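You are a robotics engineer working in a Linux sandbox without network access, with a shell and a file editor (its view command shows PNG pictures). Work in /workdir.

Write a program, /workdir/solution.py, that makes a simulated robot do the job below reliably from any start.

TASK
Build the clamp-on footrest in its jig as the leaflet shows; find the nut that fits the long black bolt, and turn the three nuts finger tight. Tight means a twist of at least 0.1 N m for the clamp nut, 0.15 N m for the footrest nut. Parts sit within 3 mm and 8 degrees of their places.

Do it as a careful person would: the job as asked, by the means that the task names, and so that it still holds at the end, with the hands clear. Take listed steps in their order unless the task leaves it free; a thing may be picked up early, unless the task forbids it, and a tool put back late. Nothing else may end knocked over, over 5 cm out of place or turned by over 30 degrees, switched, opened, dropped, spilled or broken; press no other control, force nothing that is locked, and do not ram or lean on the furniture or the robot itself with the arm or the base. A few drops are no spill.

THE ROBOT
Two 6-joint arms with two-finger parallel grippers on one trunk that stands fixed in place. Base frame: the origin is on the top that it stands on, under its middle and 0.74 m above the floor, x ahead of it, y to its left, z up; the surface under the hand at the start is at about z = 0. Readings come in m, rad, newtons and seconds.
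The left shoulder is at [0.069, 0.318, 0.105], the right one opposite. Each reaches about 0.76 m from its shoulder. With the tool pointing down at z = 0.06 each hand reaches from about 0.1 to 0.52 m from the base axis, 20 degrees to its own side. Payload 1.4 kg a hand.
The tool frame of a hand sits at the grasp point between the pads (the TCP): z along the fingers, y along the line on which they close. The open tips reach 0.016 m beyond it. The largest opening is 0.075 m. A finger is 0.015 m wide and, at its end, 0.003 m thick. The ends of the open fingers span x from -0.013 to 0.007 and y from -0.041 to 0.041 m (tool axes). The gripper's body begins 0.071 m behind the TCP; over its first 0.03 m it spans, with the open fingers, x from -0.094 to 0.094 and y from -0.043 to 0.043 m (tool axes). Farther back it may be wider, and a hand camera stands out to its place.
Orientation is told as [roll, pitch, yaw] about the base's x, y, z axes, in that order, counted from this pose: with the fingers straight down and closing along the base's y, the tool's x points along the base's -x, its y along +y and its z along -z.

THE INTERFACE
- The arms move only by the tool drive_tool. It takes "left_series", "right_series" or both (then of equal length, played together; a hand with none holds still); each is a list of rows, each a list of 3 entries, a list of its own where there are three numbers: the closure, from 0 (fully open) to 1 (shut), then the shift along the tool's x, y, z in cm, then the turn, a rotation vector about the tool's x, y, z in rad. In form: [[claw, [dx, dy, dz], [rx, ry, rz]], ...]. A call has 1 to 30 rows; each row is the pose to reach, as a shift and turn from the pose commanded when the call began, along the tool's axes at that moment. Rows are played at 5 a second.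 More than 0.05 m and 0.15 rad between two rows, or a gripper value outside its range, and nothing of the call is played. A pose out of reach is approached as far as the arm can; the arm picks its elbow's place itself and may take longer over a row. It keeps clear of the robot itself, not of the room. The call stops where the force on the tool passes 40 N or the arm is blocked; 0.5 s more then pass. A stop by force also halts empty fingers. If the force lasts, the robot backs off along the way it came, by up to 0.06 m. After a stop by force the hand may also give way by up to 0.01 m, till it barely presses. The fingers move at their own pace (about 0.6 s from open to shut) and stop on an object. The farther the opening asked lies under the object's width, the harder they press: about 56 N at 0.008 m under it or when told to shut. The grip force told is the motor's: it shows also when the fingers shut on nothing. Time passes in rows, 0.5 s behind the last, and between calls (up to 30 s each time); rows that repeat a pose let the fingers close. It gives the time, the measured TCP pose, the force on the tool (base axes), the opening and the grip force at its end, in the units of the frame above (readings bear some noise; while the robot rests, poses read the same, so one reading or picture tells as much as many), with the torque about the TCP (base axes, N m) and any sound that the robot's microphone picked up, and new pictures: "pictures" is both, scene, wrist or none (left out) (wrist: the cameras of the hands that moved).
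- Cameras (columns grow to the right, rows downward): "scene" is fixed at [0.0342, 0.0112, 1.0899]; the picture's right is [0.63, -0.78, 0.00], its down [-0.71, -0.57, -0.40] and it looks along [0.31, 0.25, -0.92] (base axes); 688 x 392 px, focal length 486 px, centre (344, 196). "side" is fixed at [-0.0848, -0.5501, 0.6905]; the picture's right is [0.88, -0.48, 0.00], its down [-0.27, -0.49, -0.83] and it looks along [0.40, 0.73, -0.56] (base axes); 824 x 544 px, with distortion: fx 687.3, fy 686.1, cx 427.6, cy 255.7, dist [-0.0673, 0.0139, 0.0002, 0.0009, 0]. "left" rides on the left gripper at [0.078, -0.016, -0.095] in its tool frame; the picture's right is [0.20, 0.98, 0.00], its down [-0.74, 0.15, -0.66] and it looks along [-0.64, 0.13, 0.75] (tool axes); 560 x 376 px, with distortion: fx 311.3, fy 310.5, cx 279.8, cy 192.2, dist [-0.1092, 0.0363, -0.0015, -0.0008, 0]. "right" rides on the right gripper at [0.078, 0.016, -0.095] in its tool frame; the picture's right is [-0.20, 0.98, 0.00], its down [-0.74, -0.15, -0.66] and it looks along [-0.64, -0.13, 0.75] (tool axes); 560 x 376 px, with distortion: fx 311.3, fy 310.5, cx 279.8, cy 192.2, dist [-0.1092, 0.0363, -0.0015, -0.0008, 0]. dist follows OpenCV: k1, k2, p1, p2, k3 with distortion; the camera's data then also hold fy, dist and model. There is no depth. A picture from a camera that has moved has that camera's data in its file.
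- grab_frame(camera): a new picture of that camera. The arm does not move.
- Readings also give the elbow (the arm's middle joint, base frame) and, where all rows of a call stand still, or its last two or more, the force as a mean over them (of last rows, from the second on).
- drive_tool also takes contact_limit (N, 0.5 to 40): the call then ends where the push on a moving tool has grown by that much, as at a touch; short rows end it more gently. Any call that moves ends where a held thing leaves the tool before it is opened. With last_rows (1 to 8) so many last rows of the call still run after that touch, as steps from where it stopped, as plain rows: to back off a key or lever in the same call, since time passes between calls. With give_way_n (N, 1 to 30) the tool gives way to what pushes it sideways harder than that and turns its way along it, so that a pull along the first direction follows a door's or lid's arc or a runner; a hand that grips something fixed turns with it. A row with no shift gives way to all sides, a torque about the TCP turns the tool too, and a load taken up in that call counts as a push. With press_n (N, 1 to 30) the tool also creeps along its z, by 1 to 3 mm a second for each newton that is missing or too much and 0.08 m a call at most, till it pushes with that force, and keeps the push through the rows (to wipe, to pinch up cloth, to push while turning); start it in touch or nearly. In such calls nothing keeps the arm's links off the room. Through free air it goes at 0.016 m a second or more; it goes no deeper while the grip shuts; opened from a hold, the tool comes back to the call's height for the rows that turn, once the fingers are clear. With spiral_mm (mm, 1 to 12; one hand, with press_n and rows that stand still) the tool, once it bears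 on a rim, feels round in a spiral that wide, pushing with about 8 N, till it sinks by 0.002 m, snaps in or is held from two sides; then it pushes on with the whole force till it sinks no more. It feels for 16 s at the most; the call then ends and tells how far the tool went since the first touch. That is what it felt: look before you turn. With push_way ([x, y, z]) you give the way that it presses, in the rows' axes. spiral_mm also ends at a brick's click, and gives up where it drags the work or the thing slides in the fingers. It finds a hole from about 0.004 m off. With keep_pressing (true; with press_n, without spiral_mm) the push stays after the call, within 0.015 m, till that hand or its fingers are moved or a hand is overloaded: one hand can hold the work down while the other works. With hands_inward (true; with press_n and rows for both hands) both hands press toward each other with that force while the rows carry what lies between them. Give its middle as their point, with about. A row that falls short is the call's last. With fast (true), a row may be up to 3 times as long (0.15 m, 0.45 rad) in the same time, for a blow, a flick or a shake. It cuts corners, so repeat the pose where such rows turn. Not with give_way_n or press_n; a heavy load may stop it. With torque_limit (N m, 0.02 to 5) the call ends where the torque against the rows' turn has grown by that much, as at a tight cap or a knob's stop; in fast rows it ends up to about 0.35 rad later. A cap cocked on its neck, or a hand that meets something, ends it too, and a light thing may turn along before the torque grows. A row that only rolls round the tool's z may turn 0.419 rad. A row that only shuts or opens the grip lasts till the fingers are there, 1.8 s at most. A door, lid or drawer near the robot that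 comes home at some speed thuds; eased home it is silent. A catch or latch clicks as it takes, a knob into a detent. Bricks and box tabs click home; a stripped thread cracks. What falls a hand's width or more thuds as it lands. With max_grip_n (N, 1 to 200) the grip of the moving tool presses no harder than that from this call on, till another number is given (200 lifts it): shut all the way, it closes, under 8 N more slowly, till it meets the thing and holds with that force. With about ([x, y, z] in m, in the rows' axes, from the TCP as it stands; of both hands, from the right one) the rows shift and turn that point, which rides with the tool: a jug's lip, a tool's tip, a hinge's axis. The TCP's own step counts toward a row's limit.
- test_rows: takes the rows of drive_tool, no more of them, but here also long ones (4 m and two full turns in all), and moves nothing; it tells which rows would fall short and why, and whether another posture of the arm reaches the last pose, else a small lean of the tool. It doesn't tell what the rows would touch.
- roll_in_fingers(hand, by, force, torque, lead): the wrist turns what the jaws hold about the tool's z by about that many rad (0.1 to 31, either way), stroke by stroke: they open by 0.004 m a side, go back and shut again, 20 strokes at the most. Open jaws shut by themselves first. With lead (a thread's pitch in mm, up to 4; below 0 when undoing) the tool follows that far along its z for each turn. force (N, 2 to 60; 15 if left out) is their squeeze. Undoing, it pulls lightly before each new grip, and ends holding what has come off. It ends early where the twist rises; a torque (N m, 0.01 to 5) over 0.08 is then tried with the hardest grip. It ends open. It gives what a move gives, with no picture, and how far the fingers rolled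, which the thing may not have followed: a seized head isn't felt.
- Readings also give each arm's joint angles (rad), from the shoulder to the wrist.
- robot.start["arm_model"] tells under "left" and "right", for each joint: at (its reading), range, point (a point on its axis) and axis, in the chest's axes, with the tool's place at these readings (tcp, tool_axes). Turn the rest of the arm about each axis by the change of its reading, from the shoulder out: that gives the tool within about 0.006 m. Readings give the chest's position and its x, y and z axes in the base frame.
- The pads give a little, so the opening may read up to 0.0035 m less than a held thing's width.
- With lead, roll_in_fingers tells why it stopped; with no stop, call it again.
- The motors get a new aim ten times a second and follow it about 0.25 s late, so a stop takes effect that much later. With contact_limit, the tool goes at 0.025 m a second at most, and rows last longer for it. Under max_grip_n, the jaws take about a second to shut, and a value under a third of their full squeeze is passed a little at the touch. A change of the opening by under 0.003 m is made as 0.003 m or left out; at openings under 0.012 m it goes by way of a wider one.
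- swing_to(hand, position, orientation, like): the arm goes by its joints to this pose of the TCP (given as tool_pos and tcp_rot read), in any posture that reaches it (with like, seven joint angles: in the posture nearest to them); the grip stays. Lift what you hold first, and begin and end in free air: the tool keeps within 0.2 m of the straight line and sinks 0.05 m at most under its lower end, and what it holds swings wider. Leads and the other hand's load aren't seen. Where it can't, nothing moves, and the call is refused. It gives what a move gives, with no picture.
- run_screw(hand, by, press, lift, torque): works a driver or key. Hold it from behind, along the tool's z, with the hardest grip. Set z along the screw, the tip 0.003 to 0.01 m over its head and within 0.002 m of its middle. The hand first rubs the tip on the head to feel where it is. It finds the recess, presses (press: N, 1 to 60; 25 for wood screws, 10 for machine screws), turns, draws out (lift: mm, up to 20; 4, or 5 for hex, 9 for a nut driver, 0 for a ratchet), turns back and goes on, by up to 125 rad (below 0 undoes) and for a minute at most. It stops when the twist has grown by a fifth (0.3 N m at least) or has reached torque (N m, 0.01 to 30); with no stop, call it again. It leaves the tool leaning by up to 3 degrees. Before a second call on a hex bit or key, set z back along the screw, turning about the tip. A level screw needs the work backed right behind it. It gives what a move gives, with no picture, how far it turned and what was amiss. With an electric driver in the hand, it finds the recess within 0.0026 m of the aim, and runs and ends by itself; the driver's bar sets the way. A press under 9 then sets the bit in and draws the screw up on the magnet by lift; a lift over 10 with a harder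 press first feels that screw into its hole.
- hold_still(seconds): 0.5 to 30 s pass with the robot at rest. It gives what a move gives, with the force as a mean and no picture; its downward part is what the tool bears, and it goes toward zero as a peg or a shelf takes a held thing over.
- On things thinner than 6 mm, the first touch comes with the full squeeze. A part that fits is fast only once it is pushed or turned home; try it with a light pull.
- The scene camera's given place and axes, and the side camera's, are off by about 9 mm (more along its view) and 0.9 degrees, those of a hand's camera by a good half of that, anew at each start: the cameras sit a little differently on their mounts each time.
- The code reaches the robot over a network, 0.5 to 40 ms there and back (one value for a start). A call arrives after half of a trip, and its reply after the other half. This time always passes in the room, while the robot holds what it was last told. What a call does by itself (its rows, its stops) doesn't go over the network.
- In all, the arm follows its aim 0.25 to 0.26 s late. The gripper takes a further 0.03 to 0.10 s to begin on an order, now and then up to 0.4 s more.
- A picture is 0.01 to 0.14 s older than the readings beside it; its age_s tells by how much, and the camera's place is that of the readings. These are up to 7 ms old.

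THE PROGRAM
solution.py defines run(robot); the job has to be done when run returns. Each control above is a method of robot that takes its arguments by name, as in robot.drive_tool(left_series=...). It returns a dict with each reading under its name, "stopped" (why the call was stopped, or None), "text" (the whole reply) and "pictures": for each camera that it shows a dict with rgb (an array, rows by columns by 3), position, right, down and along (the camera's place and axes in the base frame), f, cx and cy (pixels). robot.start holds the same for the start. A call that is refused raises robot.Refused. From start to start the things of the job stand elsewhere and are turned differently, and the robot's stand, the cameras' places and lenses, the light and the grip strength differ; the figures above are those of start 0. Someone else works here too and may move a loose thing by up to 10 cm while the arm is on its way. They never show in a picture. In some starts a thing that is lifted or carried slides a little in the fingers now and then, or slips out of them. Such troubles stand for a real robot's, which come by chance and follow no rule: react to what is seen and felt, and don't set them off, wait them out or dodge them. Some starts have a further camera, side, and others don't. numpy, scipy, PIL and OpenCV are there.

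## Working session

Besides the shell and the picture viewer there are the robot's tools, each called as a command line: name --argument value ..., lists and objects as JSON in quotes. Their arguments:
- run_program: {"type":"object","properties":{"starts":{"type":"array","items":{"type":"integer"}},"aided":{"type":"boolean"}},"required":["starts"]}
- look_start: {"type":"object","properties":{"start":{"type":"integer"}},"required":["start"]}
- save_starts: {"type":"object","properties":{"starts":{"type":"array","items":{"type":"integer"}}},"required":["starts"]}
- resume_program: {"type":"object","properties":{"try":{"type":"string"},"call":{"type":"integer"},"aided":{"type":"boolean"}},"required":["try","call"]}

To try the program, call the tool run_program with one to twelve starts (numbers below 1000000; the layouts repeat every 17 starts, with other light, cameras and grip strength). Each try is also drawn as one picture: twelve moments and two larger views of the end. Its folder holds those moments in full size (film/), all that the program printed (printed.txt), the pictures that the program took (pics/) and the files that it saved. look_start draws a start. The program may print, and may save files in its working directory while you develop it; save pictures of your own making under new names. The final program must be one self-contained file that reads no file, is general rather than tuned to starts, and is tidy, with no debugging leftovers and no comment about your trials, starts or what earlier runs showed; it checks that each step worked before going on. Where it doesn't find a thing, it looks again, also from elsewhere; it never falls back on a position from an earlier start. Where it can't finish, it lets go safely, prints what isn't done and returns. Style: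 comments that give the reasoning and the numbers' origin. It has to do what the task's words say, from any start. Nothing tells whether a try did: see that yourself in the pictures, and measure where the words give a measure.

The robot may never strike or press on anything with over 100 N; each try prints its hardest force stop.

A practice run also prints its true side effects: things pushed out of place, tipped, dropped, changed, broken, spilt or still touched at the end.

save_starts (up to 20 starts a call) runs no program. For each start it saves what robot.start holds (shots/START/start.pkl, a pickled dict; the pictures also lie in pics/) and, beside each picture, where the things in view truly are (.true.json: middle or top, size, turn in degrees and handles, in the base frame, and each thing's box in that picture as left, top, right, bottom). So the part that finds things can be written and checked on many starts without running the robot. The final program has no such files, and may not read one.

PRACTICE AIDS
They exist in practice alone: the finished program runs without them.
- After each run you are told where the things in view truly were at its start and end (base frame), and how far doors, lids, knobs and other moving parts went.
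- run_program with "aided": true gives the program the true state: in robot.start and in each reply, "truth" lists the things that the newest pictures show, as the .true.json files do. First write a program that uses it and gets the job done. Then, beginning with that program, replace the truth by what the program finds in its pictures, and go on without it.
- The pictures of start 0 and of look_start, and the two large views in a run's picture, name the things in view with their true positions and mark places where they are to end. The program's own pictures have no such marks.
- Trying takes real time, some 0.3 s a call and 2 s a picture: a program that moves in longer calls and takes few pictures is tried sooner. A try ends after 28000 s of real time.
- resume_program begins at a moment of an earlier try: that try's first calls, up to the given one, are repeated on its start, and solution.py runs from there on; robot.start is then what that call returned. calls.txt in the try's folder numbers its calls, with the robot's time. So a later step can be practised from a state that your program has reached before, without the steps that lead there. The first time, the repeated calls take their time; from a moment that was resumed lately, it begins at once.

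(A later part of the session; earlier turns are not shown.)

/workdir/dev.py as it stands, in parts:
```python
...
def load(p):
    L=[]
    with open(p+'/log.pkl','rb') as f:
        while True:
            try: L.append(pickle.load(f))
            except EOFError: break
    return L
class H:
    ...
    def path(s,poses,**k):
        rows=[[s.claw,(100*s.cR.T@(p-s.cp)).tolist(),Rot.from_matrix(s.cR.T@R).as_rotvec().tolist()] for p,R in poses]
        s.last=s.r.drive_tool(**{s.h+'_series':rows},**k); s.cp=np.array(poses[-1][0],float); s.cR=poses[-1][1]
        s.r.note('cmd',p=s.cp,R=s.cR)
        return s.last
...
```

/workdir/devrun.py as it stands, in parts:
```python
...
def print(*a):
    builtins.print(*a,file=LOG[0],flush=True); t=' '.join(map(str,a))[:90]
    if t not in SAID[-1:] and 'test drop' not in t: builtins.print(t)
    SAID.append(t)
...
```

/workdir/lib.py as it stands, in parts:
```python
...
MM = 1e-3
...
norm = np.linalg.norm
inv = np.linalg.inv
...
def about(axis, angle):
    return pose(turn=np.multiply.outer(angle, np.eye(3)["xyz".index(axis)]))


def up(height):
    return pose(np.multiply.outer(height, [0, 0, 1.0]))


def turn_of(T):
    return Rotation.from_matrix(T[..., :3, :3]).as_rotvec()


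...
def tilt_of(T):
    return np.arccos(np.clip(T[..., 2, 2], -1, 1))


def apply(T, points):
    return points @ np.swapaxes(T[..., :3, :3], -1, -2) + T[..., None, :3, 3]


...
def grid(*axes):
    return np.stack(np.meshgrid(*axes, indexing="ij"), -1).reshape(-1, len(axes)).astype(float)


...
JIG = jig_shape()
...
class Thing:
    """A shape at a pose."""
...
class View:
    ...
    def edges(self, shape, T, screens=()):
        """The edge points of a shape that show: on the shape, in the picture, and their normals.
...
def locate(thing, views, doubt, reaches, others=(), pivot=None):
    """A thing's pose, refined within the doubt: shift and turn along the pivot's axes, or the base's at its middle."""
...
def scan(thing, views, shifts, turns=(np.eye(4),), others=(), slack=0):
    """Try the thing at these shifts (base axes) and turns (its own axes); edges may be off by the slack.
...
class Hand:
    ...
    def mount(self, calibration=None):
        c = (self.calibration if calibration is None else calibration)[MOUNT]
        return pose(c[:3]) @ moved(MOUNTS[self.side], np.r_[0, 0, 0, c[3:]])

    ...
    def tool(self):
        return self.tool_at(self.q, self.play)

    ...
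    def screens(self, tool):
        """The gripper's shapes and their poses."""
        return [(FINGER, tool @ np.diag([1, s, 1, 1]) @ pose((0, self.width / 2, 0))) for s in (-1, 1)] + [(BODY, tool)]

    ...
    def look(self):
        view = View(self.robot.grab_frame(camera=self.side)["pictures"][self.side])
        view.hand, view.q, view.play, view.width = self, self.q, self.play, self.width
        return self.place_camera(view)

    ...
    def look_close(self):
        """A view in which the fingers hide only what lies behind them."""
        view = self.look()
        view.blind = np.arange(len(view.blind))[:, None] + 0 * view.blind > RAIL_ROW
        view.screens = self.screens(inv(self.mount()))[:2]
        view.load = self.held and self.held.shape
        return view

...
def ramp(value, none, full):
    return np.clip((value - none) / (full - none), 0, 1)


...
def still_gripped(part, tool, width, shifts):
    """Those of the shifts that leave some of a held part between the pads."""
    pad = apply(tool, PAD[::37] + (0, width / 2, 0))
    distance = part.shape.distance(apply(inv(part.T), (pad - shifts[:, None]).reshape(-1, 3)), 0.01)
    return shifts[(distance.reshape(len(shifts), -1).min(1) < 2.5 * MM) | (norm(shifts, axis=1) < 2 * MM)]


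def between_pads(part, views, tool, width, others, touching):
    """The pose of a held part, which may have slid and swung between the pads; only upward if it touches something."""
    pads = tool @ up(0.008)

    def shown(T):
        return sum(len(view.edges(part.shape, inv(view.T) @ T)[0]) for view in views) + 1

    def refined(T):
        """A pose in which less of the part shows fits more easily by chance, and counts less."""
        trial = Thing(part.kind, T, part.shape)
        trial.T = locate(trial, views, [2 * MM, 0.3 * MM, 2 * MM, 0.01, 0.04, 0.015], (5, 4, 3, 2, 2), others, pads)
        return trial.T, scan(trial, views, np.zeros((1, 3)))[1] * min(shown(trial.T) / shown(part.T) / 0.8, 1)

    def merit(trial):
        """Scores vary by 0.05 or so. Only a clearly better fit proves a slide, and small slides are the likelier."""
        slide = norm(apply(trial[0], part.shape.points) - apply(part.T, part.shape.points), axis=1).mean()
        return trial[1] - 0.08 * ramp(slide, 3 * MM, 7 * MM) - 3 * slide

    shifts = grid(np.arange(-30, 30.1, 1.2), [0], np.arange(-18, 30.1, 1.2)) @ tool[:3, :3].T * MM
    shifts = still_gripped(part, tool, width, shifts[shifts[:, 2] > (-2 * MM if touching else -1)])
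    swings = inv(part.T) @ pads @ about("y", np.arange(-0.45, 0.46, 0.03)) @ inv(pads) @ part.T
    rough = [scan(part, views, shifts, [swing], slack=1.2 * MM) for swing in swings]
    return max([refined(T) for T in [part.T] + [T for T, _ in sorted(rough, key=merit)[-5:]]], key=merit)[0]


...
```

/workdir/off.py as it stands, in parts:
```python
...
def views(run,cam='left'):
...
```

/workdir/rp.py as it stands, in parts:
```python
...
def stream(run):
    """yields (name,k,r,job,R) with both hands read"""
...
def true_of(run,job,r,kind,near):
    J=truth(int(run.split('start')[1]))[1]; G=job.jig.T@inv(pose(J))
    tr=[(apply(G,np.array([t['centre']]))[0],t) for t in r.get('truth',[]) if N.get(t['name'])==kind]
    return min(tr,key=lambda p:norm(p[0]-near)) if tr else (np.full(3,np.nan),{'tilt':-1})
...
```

```bash
cd /workdir; awk '/checkpoint 7/{f=1} f' runs/035_start150/notes.txt | cut -c1-150 | head -60; echo =======;  awk '/checkpoint 7/{f=1} f' runs/035_start137/notes.txt | cut -c1-150 | sed -n 10,45p
```

```text
checkpoint 7 call 646
inspect rubber 3 [0.87] rubber [333.3,447.8,0.0] 0.0  
rubber plan 0.09 pitch -0.4 [-4.0,0.0,47.7] slant 0
 over 0.86 [0.5,0.0,0.0]
 at [0.1,-0.1,-0.1] 31.9 [0.3, 0.8, 1.3]
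 held 0.49 0.43 0.5 -1.0
 sight 0.47 S [-0.2,0.1,-0.9] [4.2,9.9,-2.3] arm [-0.4,-0.5,1.6] [-1.9,0.9,-1.3]
 sight 0.45  [0.1,-0.0,-0.0] [0.9,1.7,0.3] arm [-0.2,-0.5,1.8] [-1.9,0.5,-1.3]
  miss [2.0,0.3,1.9]
 sight 0.46  [-0.0,-0.0,-0.0] [0.1,-0.7,0.8] arm [-0.4,-0.9,1.5] [-1.8,0.3,-1.1]
  miss [-0.7,-0.4,-0.4]
 sight 0.43  [-0.0,-0.0,0.0] [0.9,-0.2,0.2] arm [0.0,-0.9,2.1] [-1.7,0.1,-1.5]
  in True [0.0,0.0,0.0] [-0.2,0.0,0.7]
  caught [4.2,-2.1,6.6] 0 [0.6, -0.5, 1.1]
  caught [10.0,-6.4,5.8] 0 [0.9, -1.1, 2.1]
  caught [9.8,-6.5,5.5] 1 [0.9, -1.0, 2.0]
  caught [9.0,-5.9,5.3] 2 [0.0, -1.3, 2.7]
 sight 0.40  [-0.2,-0.2,0.2] [4.6,-2.2,-2.6] arm [-1.9,-0.9,4.1] [-0.9,0.3,-2.0]
 down 0 [14.0,-0.6,16.9] [-10.8,-49.2,-14.2] [4.1, -3.6, 0.5]
  caught [5.9,-3.9,5.6] 0 [2.1, -0.5, 2.6]
  caught [6.1,-3.8,4.6] 1 [1.6, -0.4, 1.6]
  caught [11.4,-8.3,7.8] 0 [2.2, -0.8, 3.8]
  caught [12.1,-7.4,6.9] 1 [0.5, -1.5, 3.1]
  caught [11.7,-7.4,6.2] 2 [2.5, -2.9, 4.1]
 sight 0.42  [-0.5,-0.1,0.1] [2.8,-9.8,-1.9] arm [-1.6,0.2,3.6] [-1.0,0.3,-1.7]
 down 0 [16.2,-3.1,6.9] [-16.5,-68.3,-7.3] [1.7, -2.2, 4.0]
 seated rubber 0.06 [-0.8,-2.0,-0.3] tilt 0.00
 seated rubber 0.08 [2.8,1.6,2.8] tilt 0.01
Trouble: the rubber is not in its seat
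 seated rubber 0.07 [-2.2,-2.2,60.0] tilt 0.00
 seated rubber 0.01 [1.2,2.5,-3.3] tilt 0.00
seek rubber 0.14 9 [('[353.8,38.9,16.9]', 0.93, ''), ('[321.3,38.6,16.9]', 0.48, ''), ('[331.3,54.1,36.0]', 0.34, '')]
inspect rubber 3 [0.79] rubber [323.6,58.3,16.9] 1.57  
bring left rubber 0.09 lean 0.00 slant 0 width 33.8
 over 0.78 [-1.5,0.0,0.0]
 at [1.6,-0.9,1.5] 10.9 [1.2, -0.1, 1.5]
 held 0.61 0.61 -0.5 -0.5
put down rubber [273.2,478.9,16.9] 1.57
 held 0.64 0.64 -1.5 -1.5
inspect rubber 3 [0.76] rubber [285.1,406.3,16.9] 1.57  
bring left rubber 0.59 lean 0.50 slant 0 width 33.8
 over 0.74 [0.0,-0.5,0.0]
 at [0.4,0.5,-0.0] 10.8 [0.5, -0.5, 1.6]
 held 0.59 0.59 -1.0 -1.0
put down rubber [279.2,443.4,0.0] 0.0
 held 0.45 0.45 1.5 -0.5
inspect rubber 3 [0.86] rubber [278.7,443.4,0.0] 0.0  
rubber plan 0.09 pitch -0.4 [-4.0,0.0,47.7] slant 0
 over 0.87 [0.0,0.0,0.0]
 at [0.2,0.0,0.2] 31.9 [0.4, 1.1, 1.8]
 held 0.48 0.42 0.5 -0.5
 sight 0.37 S [0.1,0.1,-1.1] [3.0,13.3,0.4] arm [0.1,-1.0,1.1] [-1.1,0.9,1.6]
 sight 0.40  [0.1,-0.0,-0.0] [0.8,1.3,1.3] arm [0.6,0.1,0.8] [-0.6,0.9,1.2]
  miss [1.8,1.6,1.1]
 sight 0.40  [0.1,-0.0,-0.0] [0.9,1.4,1.1] arm [-0.0,-0.5,0.8] [-0.6,0.8,1.3]
  miss [-1.2,-1.4,-0.0]
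 sight 0.44  [0.0,0.0,-0.0] [0.1,-0.5,1.9] arm [0.2,-0.1,1.0] [-0.4,0.6,1.1]
  miss [0.7,0.6,-1.0]
 sight 0.39  [0.3,0.6,-0.2] [-4.3,-0.5,5.4] arm [0.2,0.5,1.3] [-0.3,0.7,1.1]
  in True [0.0,0.0,0.0] [0.9,-0.1,2.8]
=======
put down rubber [179.5,543.4,0.0] 0.0
 held 0.46 0.46 1.0 -0.5
inspect rubber 3 [0.87] rubber [177.9,542.8,-0.0] 0.0  
rubber plan 0.07 pitch -0.3 [-3.5,0.0,35.6] slant 0
 over 0.8 [0.0,0.0,0.0]
 at [0.4,-0.5,-2.3] 19.9 [0.4, -2.8, -1.5]
 held 0.45 0.42 0.0 -0.5
 sight 0.36 S [-1.1,0.1,0.6] [2.9,-5.4,0.7] arm [-0.1,0.9,-0.4] [0.1,2.0,-2.6]
 sight 0.29 S [0.0,-0.0,-0.1] [1.2,2.5,3.4] arm [0.3,1.2,0.3] [0.8,2.6,-2.7]
  miss [0.3,0.3,3.0]
 sight 0.25 S [-0.1,0.1,0.6] [0.3,-7.1,0.8] arm [0.6,1.1,-0.4] [0.9,2.0,-2.3]
  miss [-0.0,-0.5,0.0]
 sight 0.26  [-0.0,-0.0,0.1] [0.9,2.4,0.8] arm [0.5,0.7,0.6] [1.1,2.5,-2.5]
  in True [0.0,0.0,0.0] [-0.0,-0.5,2.4]
  caught [-0.1,-0.2,4.8] 0 [3.0, 1.0, 3.1]
  caught [13.3,2.2,9.1] 0 [2.1, 0.5, 7.9]
  caught [13.4,2.6,8.9] 1 [2.8, 0.2, 7.9]
  caught [12.5,2.1,9.2] 2 [1.8, 0.3, 6.6]
 sight 0.29  [0.1,0.2,-0.2] [-3.8,6.9,3.2] arm [-0.1,0.8,0.8] [1.1,2.8,-3.4]
 down 0 [14.8,-1.8,9.5] [-8.0,-48.2,-4.7] [2.2, -0.2, 6.4]
  caught [6.0,1.0,5.1] 0 [3.6, 0.6, 2.9]
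  caught [6.3,0.9,4.1] 1 [2.2, -1.4, 3.7]
  caught [6.4,0.6,4.2] 2 [1.7, 0.0, 4.4]
  caught [13.1,1.8,9.2] 0 [3.8, -0.2, 7.7]
  caught [13.5,2.0,9.0] 1 [2.8, -0.7, 6.4]
  caught [13.1,1.7,9.2] 2 [1.8, -0.6, 6.2]
 sight 0.37  [-0.2,0.1,0.0] [-6.3,6.4,3.8] arm [-0.5,1.9,-1.0] [1.2,2.8,-3.8]
 down 0 [15.0,-3.2,11.3] [-5.7,-49.1,-1.0] [0.9, 0.1, 6.1]
 seated rubber 0.11 [0.1,-3.1,10.7] tilt 0.00
 seated rubber 0.09 [2.1,2.4,-0.8] tilt 0.01
Trouble: the rubber is not in its seat
 seated rubber 0.07 [-2.3,-1.9,67.1] tilt 0.00
 seated rubber 0.05 [2.9,-0.0,59.3] tilt 0.00
seek rubber 0.14 9 [('[469.7,437.4,16.9]', 0.9, ''), ('[470.3,438.2,16.4]', 0.88, 'P'), ('[457.4,451.2,36.0]', 0.32, '')]
inspect rubber 3 [0.66] rubber [444.7,464.7,16.9] 1.57  
bring left rubber 0.01 lean 0.20 slant 0 width 33.8
```

```bash
cd /workdir; cat > t54.py <<'E'
from rp import *
for run in sys.argv[1:]:
  print(run); c=0
  for n,k,r,job,R in stream(run):
    if n=='note:sight2' and k['part'][0]=='rubber':
        c+=1
        if c>12: break
        P=Thing(*k['part']); Ji=inv(job.jig.T)
        t,tt=true_of(run,job,R.last,'rubber',P.centre); b,bt=true_of(run,job,R.last,'bolt',P.centre)
        B=[Thing(a,T) for a,T in k['things'] if a=='bolt'][0]
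        f=lambda p: lib.mm(apply(Ji,p[None])[0])
        print('rub',f(P.centre),'true',f(t),tt['tilt'],'| bolt',f(B.centre),'true',f(b),bt['tilt'])
E
python3 t54.py runs/035_start150 runs/035_start137
```

```text
runs/035_start150
rub [-0.0,-43.1,223.5] true [-0.0,-45.0,225.0] 1 | bolt [-0.3,-44.2,99.1] true [-1.0,-33.0,100.0] 14
rub [-2.0,-44.4,188.6] true [-2.0,-46.0,190.0] 0 | bolt [-0.2,-44.1,99.1] true [-1.0,-33.0,100.0] 14
rub [0.6,-43.6,190.9] true [1.0,-45.0,192.0] 0 | bolt [-0.1,-44.1,99.1] true [-1.0,-33.0,100.0] 14
rub [0.1,-43.8,180.8] true [-0.0,-45.0,182.0] 0 | bolt [-0.0,-44.1,99.1] true [-1.0,-33.0,100.0] 14
rub [10.5,-50.8,114.3] true [8.0,-54.0,118.0] 3 | bolt [-0.0,-44.1,99.1] true [-5.0,-30.0,100.0] 18
rub [10.6,-53.6,104.3] true [9.0,-56.0,108.0] 6 | bolt [-0.0,-44.1,99.1] true [-11.0,-32.0,99.0] 20
rub [-0.9,-42.2,224.2] true [-1.0,-44.0,225.0] 179 | bolt [-0.2,-44.5,98.9] true [-0.0,-45.0,99.0] 0
rub [-1.7,-45.7,195.4] true [-1.0,-46.0,196.0] 180 | bolt [-0.1,-44.0,98.9] true [-0.0,-45.0,99.0] 0
rub [0.9,-42.3,190.5] true [1.0,-43.0,191.0] 179 | bolt [-0.1,-43.9,98.9] true [-0.0,-45.0,99.0] 0
rub [-1.0,-44.1,191.5] true [-1.0,-45.0,192.0] 179 | bolt [-0.1,-43.8,98.9] true [-0.0,-45.0,99.0] 0
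rub [-1.1,-43.5,178.7] true [-1.0,-44.0,179.0] 180 | bolt [-0.1,-43.7,98.9] true [-0.0,-45.0,99.0] 0
rub [-0.5,-44.0,97.9] true [-1.0,-45.0,98.0] 179 | bolt [-0.1,-43.7,98.9] true [-0.0,-45.0,99.0] 0
runs/035_start137
rub [2.3,-44.0,222.3] true [2.0,-44.0,222.0] 0 | bolt [0.2,-44.3,99.1] true [-24.0,-38.0,97.0] 32
rub [0.3,-44.5,187.5] true [0.0,-45.0,188.0] 1 | bolt [0.2,-44.3,99.1] true [-24.0,-38.0,97.0] 32
rub [0.2,-43.9,190.5] true [0.0,-44.0,191.0] 0 | bolt [0.2,-44.3,99.1] true [-24.0,-38.0,97.0] 32
rub [0.4,-43.8,179.1] true [0.0,-45.0,179.0] 0 | bolt [0.1,-44.3,99.1] true [-24.0,-38.0,97.0] 32
rub [13.0,-42.6,107.0] true [13.0,-45.0,108.0] 2 | bolt [0.1,-44.3,99.1] true [-26.0,-39.0,96.0] 35
rub [13.5,-44.0,108.8] true [12.0,-45.0,109.0] 2 | bolt [0.1,-44.3,99.1] true [-26.0,-40.0,95.0] 35
rub [0.7,-45.0,223.2] true [0.0,-46.0,224.0] 0 | bolt [-0.1,-45.1,99.0] true [0.0,-45.0,99.0] 0
rub [-1.2,-46.3,191.6] true [-1.0,-47.0,192.0] 0 | bolt [-0.2,-45.2,99.0] true [0.0,-45.0,99.0] 0
rub [-0.6,-44.7,180.8] true [0.0,-46.0,181.0] 0 | bolt [-0.2,-45.2,99.0] true [0.0,-45.0,99.0] 0
rub [-0.7,-44.3,97.6] true [0.0,-46.0,98.0] 0 | bolt [-0.2,-45.2,99.0] true [0.0,-45.0,99.0] 0
```

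```bash
cd /workdir; cat > t55.py <<'E'
from rp import *
for run in sys.argv[1:]:
  print(run); i=0; last=None; c=0
  for n,k,r,job,R in stream(run):
    if n.startswith('note'): continue
    i+=1; Ji=inv(job.jig.T); f=lambda p: lib.mm(apply(Ji,p[None])[0])
    b,bt=true_of(run,job,r,'bolt',job.jig.T[:3,3])
    if bt['tilt']<0: continue
    if last is None or abs(bt['tilt']-last)>2:
        last=bt['tilt']; br,brt=true_of(run,job,r,'bracket',job.jig.T[:3,3]); c+=1
        if c<22: print(i,n[:5],[s[0] for s in k if 'series' in s],'bolt',f(b),bt['tilt'],'bracket',f(br),brt['tilt'],'L',f(job.hand.tool[:3,3]),np.round((Ji@job.hand.tool)[:3,2],1),'R',f(job.helper.tool[:3,3]))
E
python3 t55.py runs/035_start150 runs/035_start137; grep checkpoint runs/035_start150/notes.txt runs/035_start137/notes.txt | cut -d: -f2 | tr '\n' ';'
```

```text
runs/035_start150
1 start [] bolt [-220.0,207.0,53.0] 0 bracket [-109.0,-99.0,8.0] 5 L [49.8,62.8,108.1] [-0. -0. -1.] R [48.7,-529.0,131.8]
129 drive ['l'] bolt [-0.0,-47.0,109.0] 3 bracket [-109.0,-99.0,8.0] 5 L [-0.8,-44.7,116.0] [ 0. -0. -1.] R [-35.3,-246.1,145.8]
139 drive ['l'] bolt [-0.0,-45.0,99.0] 0 bracket [-109.0,-99.0,8.0] 5 L [0.7,-44.8,106.4] [ 0. -0. -1.] R [-35.8,-246.1,145.1]
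636 drive ['l'] bolt [-1.0,-33.0,100.0] 14 bracket [-0.0,3.0,61.0] 3 L [2.9,55.1,86.4] [-0.2 -0.4 -0.9] R [-35.3,-141.4,160.3]
684 drive ['l'] bolt [-1.0,-31.0,100.0] 17 bracket [-0.0,4.0,61.0] 4 L [0.5,-45.4,155.2] [ 0.4 -0.2 -0.9] R [-62.2,-182.6,203.4]
707 drive ['l'] bolt [-11.0,-32.0,99.0] 20 bracket [-2.0,4.0,62.0] 9 L [4.5,-51.2,119.0] [ 0.4 -0.2 -0.9] R [-63.3,-182.2,201.5]
712 drive ['l'] bolt [-0.0,-45.0,99.0] 0 bracket [-0.0,-0.0,59.0] 0 L [5.4,-51.0,119.3] [ 0.4 -0.2 -0.9] R [-63.3,-182.2,201.4]
runs/035_start137
1 start [] bolt [-238.0,109.0,53.0] 0 bracket [-115.0,3.0,13.0] 0 L [-160.1,192.7,106.4] [-0. -0. -1.] R [56.2,-728.5,121.8]
869 drive ['l'] bolt [0.0,-34.0,100.0] 13 bracket [0.0,3.0,60.0] 2 L [-2.9,20.4,90.9] [ 0.1 -0.4 -0.9] R [121.1,-203.8,192.2]
881 drive ['r'] bolt [0.0,-37.0,100.0] 10 bracket [0.0,2.0,60.0] 2 L [-2.5,18.0,90.4] [ 0.1 -0.4 -0.9] R [120.4,-201.9,188.5]
885 drive ['l'] bolt [0.0,-45.0,99.0] 0 bracket [0.0,1.0,59.0] 0 L [-2.0,16.5,89.9] [ 0.1 -0.4 -0.9] R [120.9,-202.0,189.1]
932 drive ['r'] bolt [2.0,-43.0,100.0] 3 bracket [2.0,1.0,68.0] 6 L [0.8,17.7,100.6] [ 0.1 -0.5 -0.8] R [120.6,-203.0,199.6]
936 drive ['l'] bolt [0.0,-45.0,99.0] 0 bracket [1.0,1.0,62.0] 3 L [0.0,16.9,92.2] [ 0.1 -0.5 -0.8] R [121.2,-203.4,199.6]
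949 drive ['l'] bolt [-15.0,-51.0,99.0] 19 bracket [-2.0,-1.0,62.0] 12 L [-21.3,0.1,120.7] [ 0.5  0.2 -0.9] R [-107.6,-912.3,215.8]
951 drive ['l'] bolt [-24.0,-45.0,96.0] 32 bracket [-3.0,1.0,63.0] 22 L [-15.6,14.8,113.3] [ 0.4 -0.3 -0.9] R [-107.8,-912.3,215.5]
984 drive ['l'] bolt [-23.0,-44.0,97.0] 29 bracket [-4.0,0.0,63.0] 19 L [-7.3,46.6,90.0] [ 0.3  0.  -1. ] R [43.6,-132.7,168.3]
1185 drive ['l'] bolt [-30.0,-37.0,96.0] 38 bracket [-6.0,3.0,65.0] 28 L [-3.3,-1.7,131.5] [ 0.6 -0.2 -0.8] R [-107.2,-913.4,215.0]
1187 drive ['l'] bolt [-32.0,-36.0,95.0] 42 bracket [-6.0,4.0,65.0] 29 L [-7.2,-0.5,128.5] [ 0.6 -0.2 -0.8] R [-107.4,-913.3,215.1]
1189 drive ['l'] bolt [-26.0,-41.0,96.0] 35 bracket [-4.0,2.0,65.0] 22 L [-17.9,14.4,118.5] [-0.3  0.2 -0.9] R [-107.3,-913.4,215.5]
1242 drive ['l'] bolt [-21.0,-41.0,98.0] 29 bracket [-3.0,2.0,63.0] 16 L [-0.3,51.4,88.2] [-0.2 -0.1 -1. ] R [41.3,-134.5,189.5]
1252 drive ['l'] bolt [-24.0,-40.0,97.0] 32 bracket [-4.0,2.0,63.0] 19 L [2.5,47.4,95.7] [-0.1 -0.  -1. ] R [-55.9,-115.9,173.1]
1275 drive ['r'] bolt [-21.0,-37.0,99.0] 28 bracket [-3.0,2.0,63.0] 16 L [-2.8,51.0,86.4] [ 0.1  0.  -1. ] R [119.3,-809.7,235.0]
1278 drive ['l'] bolt [-23.0,-38.0,97.0] 31 bracket [-3.0,2.0,63.0] 19 L [2.8,54.8,157.8] [ 0.  0. -1.] R [-106.2,-913.6,212.3]
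1416 drive ['l'] bolt [-25.0,-38.0,96.0] 34 bracket [-4.0,2.0,63.0] 21 L [-3.3,-45.0,125.6] [ 0.3  0.1 -1. ] R [-26.1,-207.2,185.6]
1461 drive ['l'] bolt [-21.0,-33.0,97.0] 31 bracket [-4.0,3.0,64.0] 21 L [7.8,-62.3,134.8] [-0.1  0.5 -0.9] R [-107.9,-913.2,209.5]
1463 drive ['l'] bolt [-1.0,-31.0,102.0] 17 bracket [0.0,3.0,61.0] 5 L [-22.3,-38.4,139.1] [ 0.5 -0.1 -0.9] R [-108.3,-913.0,209.3]
1475 drive ['l'] bolt [0.0,-45.0,99.0] 0 bracket [0.0,0.0,59.0] 0 L [-11.8,-56.7,141.2] [ 0.3  0.2 -0.9] R [-107.1,-916.0,211.6]
checkpoint 0 call 103;checkpoint 1 call 148;checkpoint 2 call 208;checkpoint 3 call 272;checkpoint 4 call 323;checkpoint 5 call 404;checkpoint 6 call 535;checkpoint 7 call 646;checkpoint 8 call 878;checkpoint 9 call 986;checkpoint 10 call 1028;checkpoint 0 call 98;checkpoint 1 call 147;checkpoint 2 call 304;checkpoint 3 call 350;checkpoint 4 call 397;checkpoint 5 call 550;checkpoint 6 call 951;checkpoint 7 call 1340;checkpoint 8 call 1605;checkpoint 9 call 1694;checkpoint 10 call 1737;
```

```bash
cd /workdir; cat > t54.py <<'E'
from rp import *
run,kind,onto,lo,hi=sys.argv[1:6]; c=0
for n,k,r,job,R in stream(run):
    if n=='note:sight2' and k['part'][0]==kind:
        c+=1
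        if c>int(hi): break
        if c<int(lo): continue
        P=Thing(*k['part']); Ji=inv(job.jig.T)
        t,tt=true_of(run,job,R.last,kind,P.centre); b,bt=true_of(run,job,R.last,onto,P.centre)
        B=[Thing(a,T) for a,T in k['things'] if a==onto][0]
        f=lambda p: lib.mm(apply(Ji,p[None])[0])
        print(c,'%.2f'%k['score'],f(P.centre),'%.0f'%np.degrees(tilt_of(P.T)),'true',f(t),tt['tilt'],'|',f(B.centre),'%.0f'%np.degrees(tilt_of(B.T)),'true',f(b),bt['tilt'],{k:v for k,v in bt.items() if 'turn' in k})
E
python3 t54.py runs/035_start137 "clamp nut" U-bolt 1 16;  awk '/checkpoint 5/{f=1} f' runs/035_start137/notes.txt | cut -c1-130 | head -32; awk '/checkpoint 1 /{f=1} f' runs/035_start137/notes.txt | grep "seated\|down \|DROP" | head -24 | cut -c1-120
```

```text
1 0.40 [-0.6,8.7,112.5] 4 true [0.0,9.0,112.0] 0 | [-0.4,27.7,41.7] 0 true [0.0,27.0,42.0] 0 {}
2 0.29 [1.1,5.9,83.0] 13 true [1.0,7.0,81.0] 3 | [-0.5,27.7,41.7] 0 true [0.0,27.0,42.0] 0 {}
3 0.27 [-0.1,9.0,81.6] 0 true [0.0,10.0,79.0] 10 | [-0.5,27.8,41.7] 0 true [0.0,27.0,42.0] 0 {}
4 0.35 [-0.3,7.2,77.5] 1 true [0.0,8.0,75.0] 7 | [-0.5,27.8,41.7] 0 true [0.0,27.0,42.0] 1 {}
5 0.30 [2.3,7.7,86.8] 17 true [2.0,10.0,83.0] 6 | [-0.5,27.7,41.7] 0 true [0.0,27.0,42.0] 1 {}
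6 0.29 [1.1,9.9,87.3] 1 true [1.0,11.0,83.0] 23 | [-0.5,27.7,41.7] 0 true [0.0,27.0,42.0] 1 {}
7 0.24 [0.4,10.1,81.2] 0 true [0.0,11.0,77.0] 23 | [-0.4,27.8,41.7] 0 true [0.0,27.0,42.0] 1 {}
8 0.28 [-1.4,10.2,81.2] 0 true [-2.0,11.0,77.0] 23 | [-0.3,27.8,41.7] 0 true [0.0,27.0,42.0] 1 {}
9 0.25 [1.0,9.1,82.3] 0 true [1.0,10.0,77.0] 23 | [-0.3,27.8,41.7] 0 true [0.0,27.0,42.0] 0 {}
10 0.22 [-0.2,8.2,80.9] 0 true [-1.0,9.0,76.0] 23 | [-0.2,27.8,41.7] 0 true [0.0,27.0,43.0] 1 {}
11 0.28 [-0.6,6.8,79.4] 1 true [-1.0,7.0,75.0] 24 | [-0.2,27.8,41.7] 0 true [0.0,26.0,43.0] 3 {}
12 0.27 [1.2,8.8,87.0] 0 true [1.0,10.0,82.0] 23 | [-0.2,27.9,41.7] 0 true [0.0,27.0,42.0] 0 {}
13 0.26 [1.0,8.5,80.0] 0 true [1.0,9.0,75.0] 23 | [-0.1,27.9,41.7] 0 true [1.0,27.0,43.0] 1 {}
14 0.22 [0.4,6.9,79.3] 1 true [1.0,7.0,75.0] 23 | [-0.0,27.9,41.7] 0 true [1.0,26.0,43.0] 3 {}
15 0.29 [-0.7,9.0,87.2] 0 true [0.0,10.0,82.0] 23 | [-0.1,27.9,41.7] 0 true [0.0,28.0,42.0] 0 {}
16 0.25 [-1.8,9.2,80.1] 0 true [-1.0,10.0,75.0] 23 | [-0.1,28.0,41.7] 0 true [0.0,27.0,43.0] 1 {}
checkpoint 5 call 550
inspect clamp nut 3 [0.41 0.32] clamp nut [355.5,199.8,-0.0] 0.0  
clamp nut plan 0.00 pitch -0.1 [-1.7,0.0,20.5] slant 0
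 over 0.49 [0.0,-1.0,0.0]
 at [-0.3,-0.4,0.1] 5.5 [0.0, -0.6, 0.9]
 held 0.47 0.47 -2.5 -2.5
 sight 0.40 S [0.4,0.0,0.5] [-0.1,65.1,-1.8] arm [1.1,-0.2,-0.9] [0.8,1.9,-2.9]
 sight 0.29 S [-0.0,-0.1,-2.4] [0.4,-231.6,-0.3] arm [0.4,1.0,-0.1] [0.5,2.0,-2.9]
  miss [-1.6,2.1,-6.6]
 sight 0.27  [-0.1,-0.0,-0.2] [-0.2,0.3,0.8] arm [0.2,0.7,-0.9] [0.1,2.4,-2.8]
  miss [-0.6,-0.1,-0.8]
  caught [0.2,-1.0,3.1] 0 [1.7, 1.3, 7.9]
  caught [0.2,-1.5,2.7] 1 [0.9, 1.8, 7.0]
 sight 0.35  [0.1,-0.1,0.0] [0.0,1.2,0.6] arm [0.6,1.3,-1.0] [0.6,2.1,-3.3]
  in False [0.0,0.0,0.0] [-0.6,1.7,-2.8]
 sight 0.30 S [-0.0,-0.1,-1.5] [1.2,-298.6,0.9] arm [0.1,0.8,-0.0] [0.7,1.9,-3.1] [0.2,0.9,-1.9]
 sight 0.29  [0.2,-0.1,-0.1] [1.2,-0.2,0.4] arm [-0.3,0.5,-0.3] [0.3,1.2,-2.5] [1.0,2.3,-2.4]
  miss [-1.9,-1.2,-0.6]
 sight 0.24  [-0.0,-0.1,0.0] [0.9,-1.1,-0.0] arm [-0.3,-0.0,0.5] [1.1,2.3,-2.6] [0.5,1.8,-1.6]
  miss [-1.0,-1.3,-0.4]
 sight 0.28  [0.0,0.0,-0.2] [0.2,-0.2,1.1] arm [0.2,-0.9,0.4] [0.3,1.7,-1.5] [0.9,2.8,-1.9]
  miss [0.9,-1.3,-0.4]
 sight 0.25  [0.1,-0.0,-0.2] [0.4,-0.0,0.2] arm [0.1,-0.7,0.4] [0.7,2.9,-1.8] [0.4,1.2,-1.2]
  miss [-1.5,-0.2,-1.6]
 sight 0.22  [-0.0,-0.0,0.1] [0.6,-1.4,0.3] arm [-0.4,-0.1,0.2] [0.3,1.2,-1.4] [0.8,2.9,-2.4]
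  miss [-0.2,0.8,-0.1]
  caught [0.5,-1.7,4.0] 0 [0.9, -0.1, 3.0]
  caught [0.4,-1.8,3.7] 1 [1.0, 2.6, 4.8]
 sight 0.28  [-0.0,0.0,-0.1] [0.1,-0.7,1.1] arm [0.1,-0.9,-1.0] [1.3,2.8,-2.2] [0.2,1.1,-1.8]
  in False [0.0,0.0,0.0] [0.2,2.3,-4.3]
 sight 0.27  [0.1,-0.0,-0.0] [0.8,-0.1,0.2] arm [0.0,-0.6,-0.5] [0.4,1.1,-1.4] [1.1,3.1,-1.6]
  miss [0.1,0.2,-0.3]
DROP U-bolt 1.0 [347.7,460.1,64.6] jig [-0.8,27.9]
 seated U-bolt -0.00 [-3.2,-1.4,-3.4] tilt 0.00
 seated U-bolt -0.03 [-2.2,-0.3,-2.0] tilt 0.00
put down U-bolt [196.7,518.2,5.4] 1.59
 down 0 [0.6,-0.7,0.5] [2.9,-3.3,-1.2] [-0.4, 0.2, 1.8]
 seated U-bolt 0.57 [0.6,0.1,0.4] tilt 0.02
 down 0 [0.0,0.1,2.2] [4.0,-7.5,7.8] [0.8, 0.5, 3.6]
 seated tube 0.77 [-0.9,0.7,0.1] tilt 0.01
 down 0 [0.1,-0.2,0.6] [7.3,2.3,-4.1] [0.1, 1.4, 6.0]
 seated saddle 0.68 [0.2,-0.2,-0.3] tilt 0.00
DROP bracket 0.5 [305.7,442.1,151.3] jig [-42.7,9.6]
 seated bracket 0.21 [-0.9,-1.1,22.3] tilt 0.02
 seated bracket 0.18 [-2.4,-3.1,-2.8] tilt 0.01
put down bracket [178.6,564.3,25.5] 0.44
 down 0 [0.3,-0.3,0.4] [8.5,2.3,-3.4] [-0.6, -0.2, 0.3]
 seated bracket 0.72 [-0.0,-0.7,-0.2] tilt 0.01
put down clamp nut [355.6,199.0,-0.0] 0.0
 seated clamp nut 0.54 [-0.5,0.2,5.0] tilt 0.00
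Trouble: the left hand has come down on something
put down clamp nut [186.3,240.3,-0.0] 0.0
 seated clamp nut 0.47 [-3.7,2.7,7.1] tilt 0.00
put down clamp nut [179.5,543.4,4.0] 0.0
 seated clamp nut 0.28 [-3.0,2.5,8.1] tilt 0.00
 seated clamp nut 0.37 [-3.5,1.9,10.4] tilt 0.00
```

```bash
cd /workdir; ls runs | tr '\n' ' ' | cut -c1-2500; cat > t56.py <<'E'
from rp import *
for run in sorted(glob.glob('runs/0[23]*')):
  if run<'runs/'+sys.argv[1] or not os.path.exists(run+'/log.pkl'): continue
  out=[]; new=True; mx=0; mxs=''
  try:
   for n,k,r,job,R in stream(run):
    if n=='start' and 'truth' not in r: break
    if n=='note:over': new=True
    if n=='note:sight2' and 'nut' in k['part'][0]:
        P=Thing(*k['part']); t,tt=true_of(run,job,R.last,P.kind,P.centre)
        if new: out.append([P.kind[0]]); new=False
        out[-1].append((round(np.degrees(tilt_of(P.T))),tt['tilt'] if tt['tilt']<90 else 180-tt['tilt']))
    if n=='note:check' and 'bracket' in [a for a,_ in k['things']]:
        b,bt=true_of(run,job,R.last,'bolt',job.jig.T[:3,3])
        if bt['tilt']>4: mxs+=' %s:%d'%(k['kind'][:2],bt['tilt'])
  except Exception as e: print(run,'err',str(e)[:40]); continue
  if out: print(run[5:],' | '.join(o[0]+' '+(' '.join('%d/%d'%p for p in o[1:9]) if max(max(p) for p in o[1:])>5 else '.') for o in out)[:230],'BOLT',mxs[:60])
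E
timeout 570 python3 t56.py 024
```

```text
002_start2 003_start2 004_start2 005_start2 006_start0 006_start15 007_start1 007_start10 007_start12 007_start13 007_start16 007_start5 007_start6 007_start9 008_start8 009_start8 010_start8 011_start8 012_start8 013_start8 014_start8 015_start17 015_start18 015_start19 015_start20 015_start21 015_start22 015_start23 015_start24 016_start8 017_start25 017_start27 017_start28 018_start29 018_start30 018_start31 018_start32 018_start33 018_start34 018_start35 018_start36 019_start37 019_start38 019_start39 019_start40 020_start37 021_start38 022_start41 022_start42 022_start43 022_start44 022_start45 022_start46 023_start47 023_start48 023_start49 023_start50 023_start51 023_start56 023_start57 023_start63 024_start57 025_start50 026_start52 026_start53 026_start54 026_start55 026_start64 026_start65 026_start66 026_start67 026_start68 026_start73 026_start74 026_start80 027_start100 027_start66 027_start83 027_start94 028_start103 028_start106 029_start111 029_start117 029_start134 029_start81 029_start82 029_start90 029_start91 029_start98 030_start119 030_start120 030_start121 030_start122 030_start126 030_start127 030_start151 030_start168 031_start137 031_start138 031_start140 031_start142 031_start143 031_start144 031_start146 031_start147 031_start148 031_start150 032_start137 032_start140 032_start142 032_start143 032_start144 032_start147 032_start150 033_start137 033_start140 033_start142 033_start143 033_start144 033_start147 033_start150 034_start144 035_start137 035_start140 035_start144 035_start150 
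026_start52 c 2/0 2/2 0/4 1/4 0/3 7/2 | c 3/0 4/4 0/7 0/8 0/8 0/2 | f . BOLT 
026_start53 c . | c 0/1 19/1 4/19 17/15 0/1 0/1 | f . BOLT 
026_start54 c 15/0 8/15 0/22 2/24 0/22 2/22 0/24 1/26 | c . | f . BOLT 
026_start55 c . | c . | f . BOLT 
026_start64 c . | c 1/1 0/0 9/0 BOLT 
026_start67 c 6/1 2/7 0/8 0/8 | c . | f 9/0 8/9 0/1 0/1 0/1 0/0 BOLT 
026_start68 c . | c . | f . BOLT 
026_start73 c . | c 15/1 4/15 0/10 1/6 | f 1/1 7/1 1/3 BOLT 
026_start74 c 6/1 0/6 0/5 3/5 0/2 15/1 | c . BOLT 
026_start80 c . | c 8/7 0/1 2/1 0/1 4/1 | f . BOLT 
029_start111 c . | c . | f 6/3 1/3 0/3 0/2 0/2 1/1 BOLT 
029_start81 c 16/0 17/16 0/1 0/1 | c . | f . BOLT 
029_start82 c . | c 2/0 12/2 0/10 0/11 1/2 8/2 0/7 0/7 | f . BOLT 
029_start90 c . | c . | f . BOLT 
029_start91 c 20/1 0/20 0/19 1/20 | c . | f . BOLT 
029_start98 c . | c . | f . BOLT 
030_start119 c 1/0 3/1 0/4 9/4 | c 1/1 1/0 0/1 0/1 16/1 | f . BOLT 
030_start120 c . | c 0/1 11/1 1/11 0/10 7/8 | f . BOLT 
030_start121 c . | c . | f . BOLT 
030_start122 c 6/0 1/6 2/7 0/5 1/1 | c 3/0 2/3 0/5 14/1 | f 1/0 0/1 6/1 1/3 BOLT  cl:15 cl:14
030_start126 c . | c 4/0 0/4 7/4 6/11 18/17 0/1 0/0 | f . BOLT 
030_start127 c 16/0 1/17 0/1 | c . | f . BOLT 
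030_start151 c . | c . | f . BOLT 
030_start168 c 4/0 9/4 0/13 0/13 1/2 | c . | f . BOLT 
031_start146 c . | c . BOLT 
031_start147 c 1/2 11/1 0/10 0/10 0/9 0/6 | c . BOLT 
031_start148 c 8/1 0/8 0/8 0/7 | c . | f . BOLT 
035_start137 c 4/0 13/3 0/10 1/7 17/6 1/23 0/23 0/23 | c 5/1 18/5 0/13 0/13 16/2 15/2 1/8 0/6 | c 2/1 1/1 12/2 2/11 0/9 1/10 2/11 1/10 | c 3/0 8/3 10/12 10/12 0/2 1/2 0/2 6/2 | c 5/0 6/5 1/0 1/1 17/1 5/18 0/13 19/12 | c 7/0 0/7 0/7 0/7 | f . BOLT  cl:32 cl:30 cl:38 cl:35 cl:31 cl:32 ru:35 ru:17
035_start140 c . BOLT 
035_start150 c 4/1 0/3 0/4 1/4 1/4 25/5 0/31 0/31 | c 1/0 0/1 15/1 | f . BOLT  cl:14
```

```bash
cd /workdir; cat > t57.py <<'E'
# first sights and touching ones: the pose search under several priors
from rp import *
import time
from lib import *
def trials(part, views, tool, width, others, touching, ydoubt):
    pads = tool @ up(0.008)
    def shown(T): return sum(len(view.edges(part.shape, inv(view.T) @ T)[0]) for view in views) + 1
    def refined(T,d):
        trial = Thing(part.kind, T, part.shape)
        trial.T = locate(trial, views, [2 * MM, 0.3 * MM, 2 * MM, 0.01, d, 0.015], (5, 4, 3, 2, 2), others, pads)
        return trial.T, scan(trial, views, np.zeros((1, 3)))[1] * min(shown(trial.T) / shown(part.T) / 0.8, 1)
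    def merit(trial,L):
        slide = norm(apply(trial[0], part.shape.points) - apply(part.T, part.shape.points), axis=1).mean()+L*norm(turn_of(inv(part.T)@trial[0]))
        return trial[1] - 0.08 * ramp(slide, 3 * MM, 7 * MM) - 3 * slide
    shifts = grid(np.arange(-30, 30.1, 1.2), [0], np.arange(-18, 30.1, 1.2)) @ tool[:3, :3].T * MM
    shifts = still_gripped(part, tool, width, shifts[shifts[:, 2] > (-2 * MM if touching else -1)])
    angs=np.arange(-0.45, 0.46, 0.03)
    swings = inv(part.T) @ pads @ about("y", angs) @ inv(pads) @ part.T
    rough = [scan(part, views, shifts, [swing], slack=1.2 * MM) for swing in swings]
    out=[]
    for L,d,R in ((0,.04,rough),(.025,.04,rough),(.05,.02,rough),(.05,.01,rough[15:16])):
        m=lambda t: merit(t,L)
        out.append(max([refined(T,d) for T in [part.T] + [T for T, _ in sorted(R, key=m)[-3:]]], key=m)[0])
    return out
res=[]
kinds=sys.argv[2].split(',')
for run in sorted(glob.glob('runs/0[23]*'))[int(sys.argv[3])::2]:
  if run<'runs/'+sys.argv[1] or not os.path.exists(run+'/log.pkl'): continue
  new=True; hist=[]
  try:
   for n,k,r,job,R in stream(run):
    if n=='start' and 'truth' not in r: break
    if n=='grab_frame' and k['camera']=='right': hist=hist[-1:]+[(r,job.helper.look() if 0 else None,job.helper.q,job.helper.play)]
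    if n=='note:over': new=True; c=0
    if n=='note:sight2' and k['part'][0] in kinds:
        kind=k['part'][0]; h=job.hand; c+=1
        if new: T0=k['before']; new=False
        if c>3 or len(k['cameras'])>2: continue
        h.held=Thing(kind,T0); views=[h.look_close(),job.helper.look()]; tool=k['cameras'][0]@inv(h.mount())
        for v,T in zip(views,k['cameras']): v.T,v.screens=T,v.screens if v.hand is h else h.screens(inv(T)@tool)
        views[1].crept=np.eye(4)
        part=Thing(kind,tool@T0); others=[Thing(a,T,JIG if a=='jig' else None) for a,T in k['things']]
        t,tt=true_of(run,job,R.last,kind,part.centre); tt=min(tt['tilt'],180-tt['tilt'])
        if tt<0: continue
        o=[part.T]+trials(part,views,tool,h.width,others,k['touching'],0)
        res.append((run,kind,c,tt,[np.degrees(tilt_of(T))-tt for T in o],[(Thing(kind,T).centre-t)*1000 for T in o]))
  except Exception as e: print(run,'err',repr(e)[:80]); continue
pickle.dump(res,open('o1/sw%s.pkl'%sys.argv[3],'wb'))
E
(timeout 560 python3 t57.py 026 "clamp nut,footrest nut,washer" 0 &) ; timeout 560 python3 t57.py 026 "clamp nut,footrest nut,washer" 1; sleep 15; cat > t58.py <<'E'
import pickle,numpy as np
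res=pickle.load(open('o1/sw0.pkl','rb'))+pickle.load(open('o1/sw1.pkl','rb'))
np.set_printoptions(precision=1,suppress=True)
for kind in sorted({r[1] for r in res}):
    R=[r for r in res if r[1]==kind]; a=abs(np.array([r[4] for r in R])); p=np.array([r[5] for r in R])
    print(kind,len(R),'tilt rms',np.sqrt((a**2).mean(0)),'>6:',(a>6).sum(0),'xy rms',np.sqrt((p[...,:2]**2).sum(2).mean(0)),'z rms',np.sqrt((p[...,2]**2).mean(0)))
    for r in R:
        if abs(r[4][0])>5: print('  real swing',r[0],r[2],r[3],np.array(r[4]))
E
python3 t58.py
```

```text
Traceback (most recent call last):
  File "/workdir/t57.py", line 48, in <module>
    pickle.dump(res,open('o1/sw%s.pkl'%sys.argv[3],'wb'))
                    ~~~~^^^^^^^^^^^^^^^^^^^^^^^^^^^^^^^^
NotADirectoryError: [Errno 20] Not a directory: 'o1/sw0.pkl'
Traceback (most recent call last):
  File "/workdir/t57.py", line 48, in <module>
    pickle.dump(res,open('o1/sw%s.pkl'%sys.argv[3],'wb'))
                    ~~~~^^^^^^^^^^^^^^^^^^^^^^^^^^^^^^^^
NotADirectoryError: [Errno 20] Not a directory: 'o1/sw1.pkl'
Traceback (most recent call last):
  File "/workdir/t58.py", line 2, in <module>
    res=pickle.load(open('o1/sw0.pkl','rb'))+pickle.load(open('o1/sw1.pkl','rb'))
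                    ~~~~^^^^^^^^^^^^^^^^^^^
NotADirectoryError: [Errno 20] Not a directory: 'o1/sw0.pkl'
```

```bash
cd /workdir; sed -i 's#o1/sw#v/sw#g' t57.py t58.py; time ( timeout 570 python3 t57.py 026 "clamp nut,footrest nut,washer" 0 & timeout 570 python3 t57.py 026 "clamp nut,footrest nut,washer" 1; wait ); python3 t58.py
```

```text
clamp nut 189 tilt rms [1.6 4.9 2.1 2.1 1.6] >6: [ 4 26  0  5  3] xy rms [1.7 1.  0.9 0.9 0.9] z rms [1.3 1.  0.9 0.8 0.9]
  real swing runs/026_start80 1 7 [-6.   1.4  1.4  1.4 -5.8]
  real swing runs/026_start80 2 1 [6.8 0.2 0.2 6.4 6.7]
  real swing runs/026_start80 3 1 [ 6.9 -0.7  5.6  8.2  6.8]
  real swing runs/030_start127 3 1 [16.9  0.6  1.  15.3 16.9]
footrest nut 75 tilt rms [0.8 1.6 1.1 1.  0.7] >6: [0 0 0 0 0] xy rms [2.2 1.3 1.3 1.3 1.3] z rms [1.6 1.  1.  1.  1. ]
washer 78 tilt rms [0.6 2.2 0.9 1.  0.6] >6: [0 3 0 0 0] xy rms [1.6 1.1 1.1 1.1 1.1] z rms [0.8 0.8 0.7 0.6 0.6]
real	2m51.348s
user	5m28.101s
sys	0m3.197s
```

```bash
cd /workdir; sed -i 's/part=Thing(kind,tool@T0);/shape=rubber_shape(h.width\/MM,range(9,64,9)) if kind=="rubber" else None; h.held=Thing(kind,T0,shape); views[0].load=h.held.shape; part=Thing(kind,tool@T0,shape);/; s/if c>3 or len(k\[.cameras.\])>2: continue/if c>1: continue/; s/views=\[h.look_close(),job.helper.look()\]/views=[h.look_close()]+[x[1] for x in hist[1-len(k["cameras"]):]]/; s/job.helper.look() if 0 else None/job.helper.look()/; s/views\[1\].crept=np.eye(4)/[setattr(v,"crept",np.eye(4)) for v in views[1:]]/; s/for L,d,R in .*/for L,d,R in ((0,.04,rough),(.025,.04,rough)):/' t57.py; time ( timeout 575 python3 t57.py 026 "bolt,U-bolt,tube,saddle,bracket,rubber" 0 & timeout 575 python3 t57.py 026 "bolt,U-bolt,tube,saddle,bracket,rubber" 1; wait ); python3 t58.py
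```

```text
U-bolt 40 tilt rms [0.9 1.3 1.1] >6: [0 0 0] xy rms [1.1 1.  1.1] z rms [8.5 8.1 8.3]
bolt 44 tilt rms [0.4 1.3 0.9] >6: [0 0 0] xy rms [1.  1.5 1.3] z rms [0.9 0.6 0.7]
bracket 35 tilt rms [1.  0.7 0.6] >6: [0 0 0] xy rms [1.6 1.2 1.1] z rms [0.6 0.5 0.5]
rubber 29 tilt rms [0.5 0.9 0.9] >6: [0 0 0] xy rms [1.6 1.4 1.4] z rms [1.2 0.7 0.6]
saddle 31 tilt rms [1.  0.4 0.4] >6: [0 0 0] xy rms [1.1 1.  1. ] z rms [0.9 0.4 0.4]
tube 31 tilt rms [20.1 20.  20. ] >6: [4 4 4] xy rms [1.3 1.  1. ] z rms [1.1 0.6 0.6]
  real swing runs/029_start111 1 74 [-73.6 -73.6 -73.6]
  real swing runs/030_start126 1 31 [-30. -30. -30.]
  real swing runs/031_start148 1 72 [-71.1 -70.3 -70.3]
  real swing runs/026_start67 1 35 [-33.3 -33.2 -33.2]
  real swing runs/026_start80 1 6 [-5.5 -0.7 -0.7]
real	2m39.004s
user	4m45.466s
sys	0m12.681s
```

```bash
cd /workdir; for r in runs/0{15,17,18,19,2,30}*; do f=$r/notes.txt; [ -f $f ] || f=$r/printed.txt; t=$(grep -ah "^Trouble\|FAILED\|Not done" $f | cut -c1-60 | sed 's/Trouble: //' | uniq | head -4 | tr '\n' ';'); [ -n "$t" ] && echo "${r:5} $t"; done | cut -c1-200; ls -d runs/0{15,17,18,19,2,30}* | wc -l
```

```text
023_start47 the clamp nut has moved;the clamp nut is out of reach;FAILED clamp nut given up after 5 tries;
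023_start49 no free way;FAILED bolt given up after 5 tries;no free way;
023_start50 the left arm stopped: stopped in row 12 (left hand);no saddle is to be seen;FAILED saddle given up after 5 tries;
023_start56 the left hand has come down on something;
023_start57 the fingers missed the bracket: they read 5.7 mm;no bracket is to be seen;FAILED bracket given up after 5 tries;
023_start63 the fingers missed the bracket: they read 5.7 mm;no bracket is to be seen;the bracket is out of reach;no bracket is to be seen;
025_start50 the left arm stopped: stopped in row 12 (left hand);
026_start53 the left hand has come down on something;
026_start54 the left hand has come down on something;the footrest nut has moved;
026_start64 the footrest nut is out of reach;the left arm stopped: stopped in row 17 (left hand);FAILED footrest nut given up after 5 tries;
026_start65 the left hand has come down on something;the right arm stopped: out of reach;FAILED bracket given up after 5 tries;the right arm stopped: out of reach;
026_start66 the left arm stopped: out of reach;the bolt is out of reach;the fingers missed the bolt: they read 39.4 mm;the left arm stopped: out of reach;
026_start67 the tube has moved;
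026_start73 the bracket has moved;the bracket does not go in;the left arm stopped: stopped in row 1 (left hand):;
026_start74 something is in the fingers' way at the washer;the right hand has come down on something;something is in the fingers' way at the washer;the fingers missed the washer: they read 0.0 mm;
026_start80 the fingers missed the bracket: they read 0.0 mm;something is in the fingers' way at the clamp nut;
027_start94 no U-bolt is to be seen;FAILED U-bolt given up after 8 tries;
029_start117 no saddle is to be seen;FAILED saddle given up after 8 tries;
029_start134 no saddle is to be seen;FAILED saddle given up after 8 tries;
029_start90 the clamp nut has moved;
029_start91 something is in the fingers' way at the footrest nu;
030_start121 the clamp nut has moved;
030_start122 the left hand has come down on something;
030_start126 the tube has moved;the left arm stopped: stopped in row 11 (left hand);
75
```

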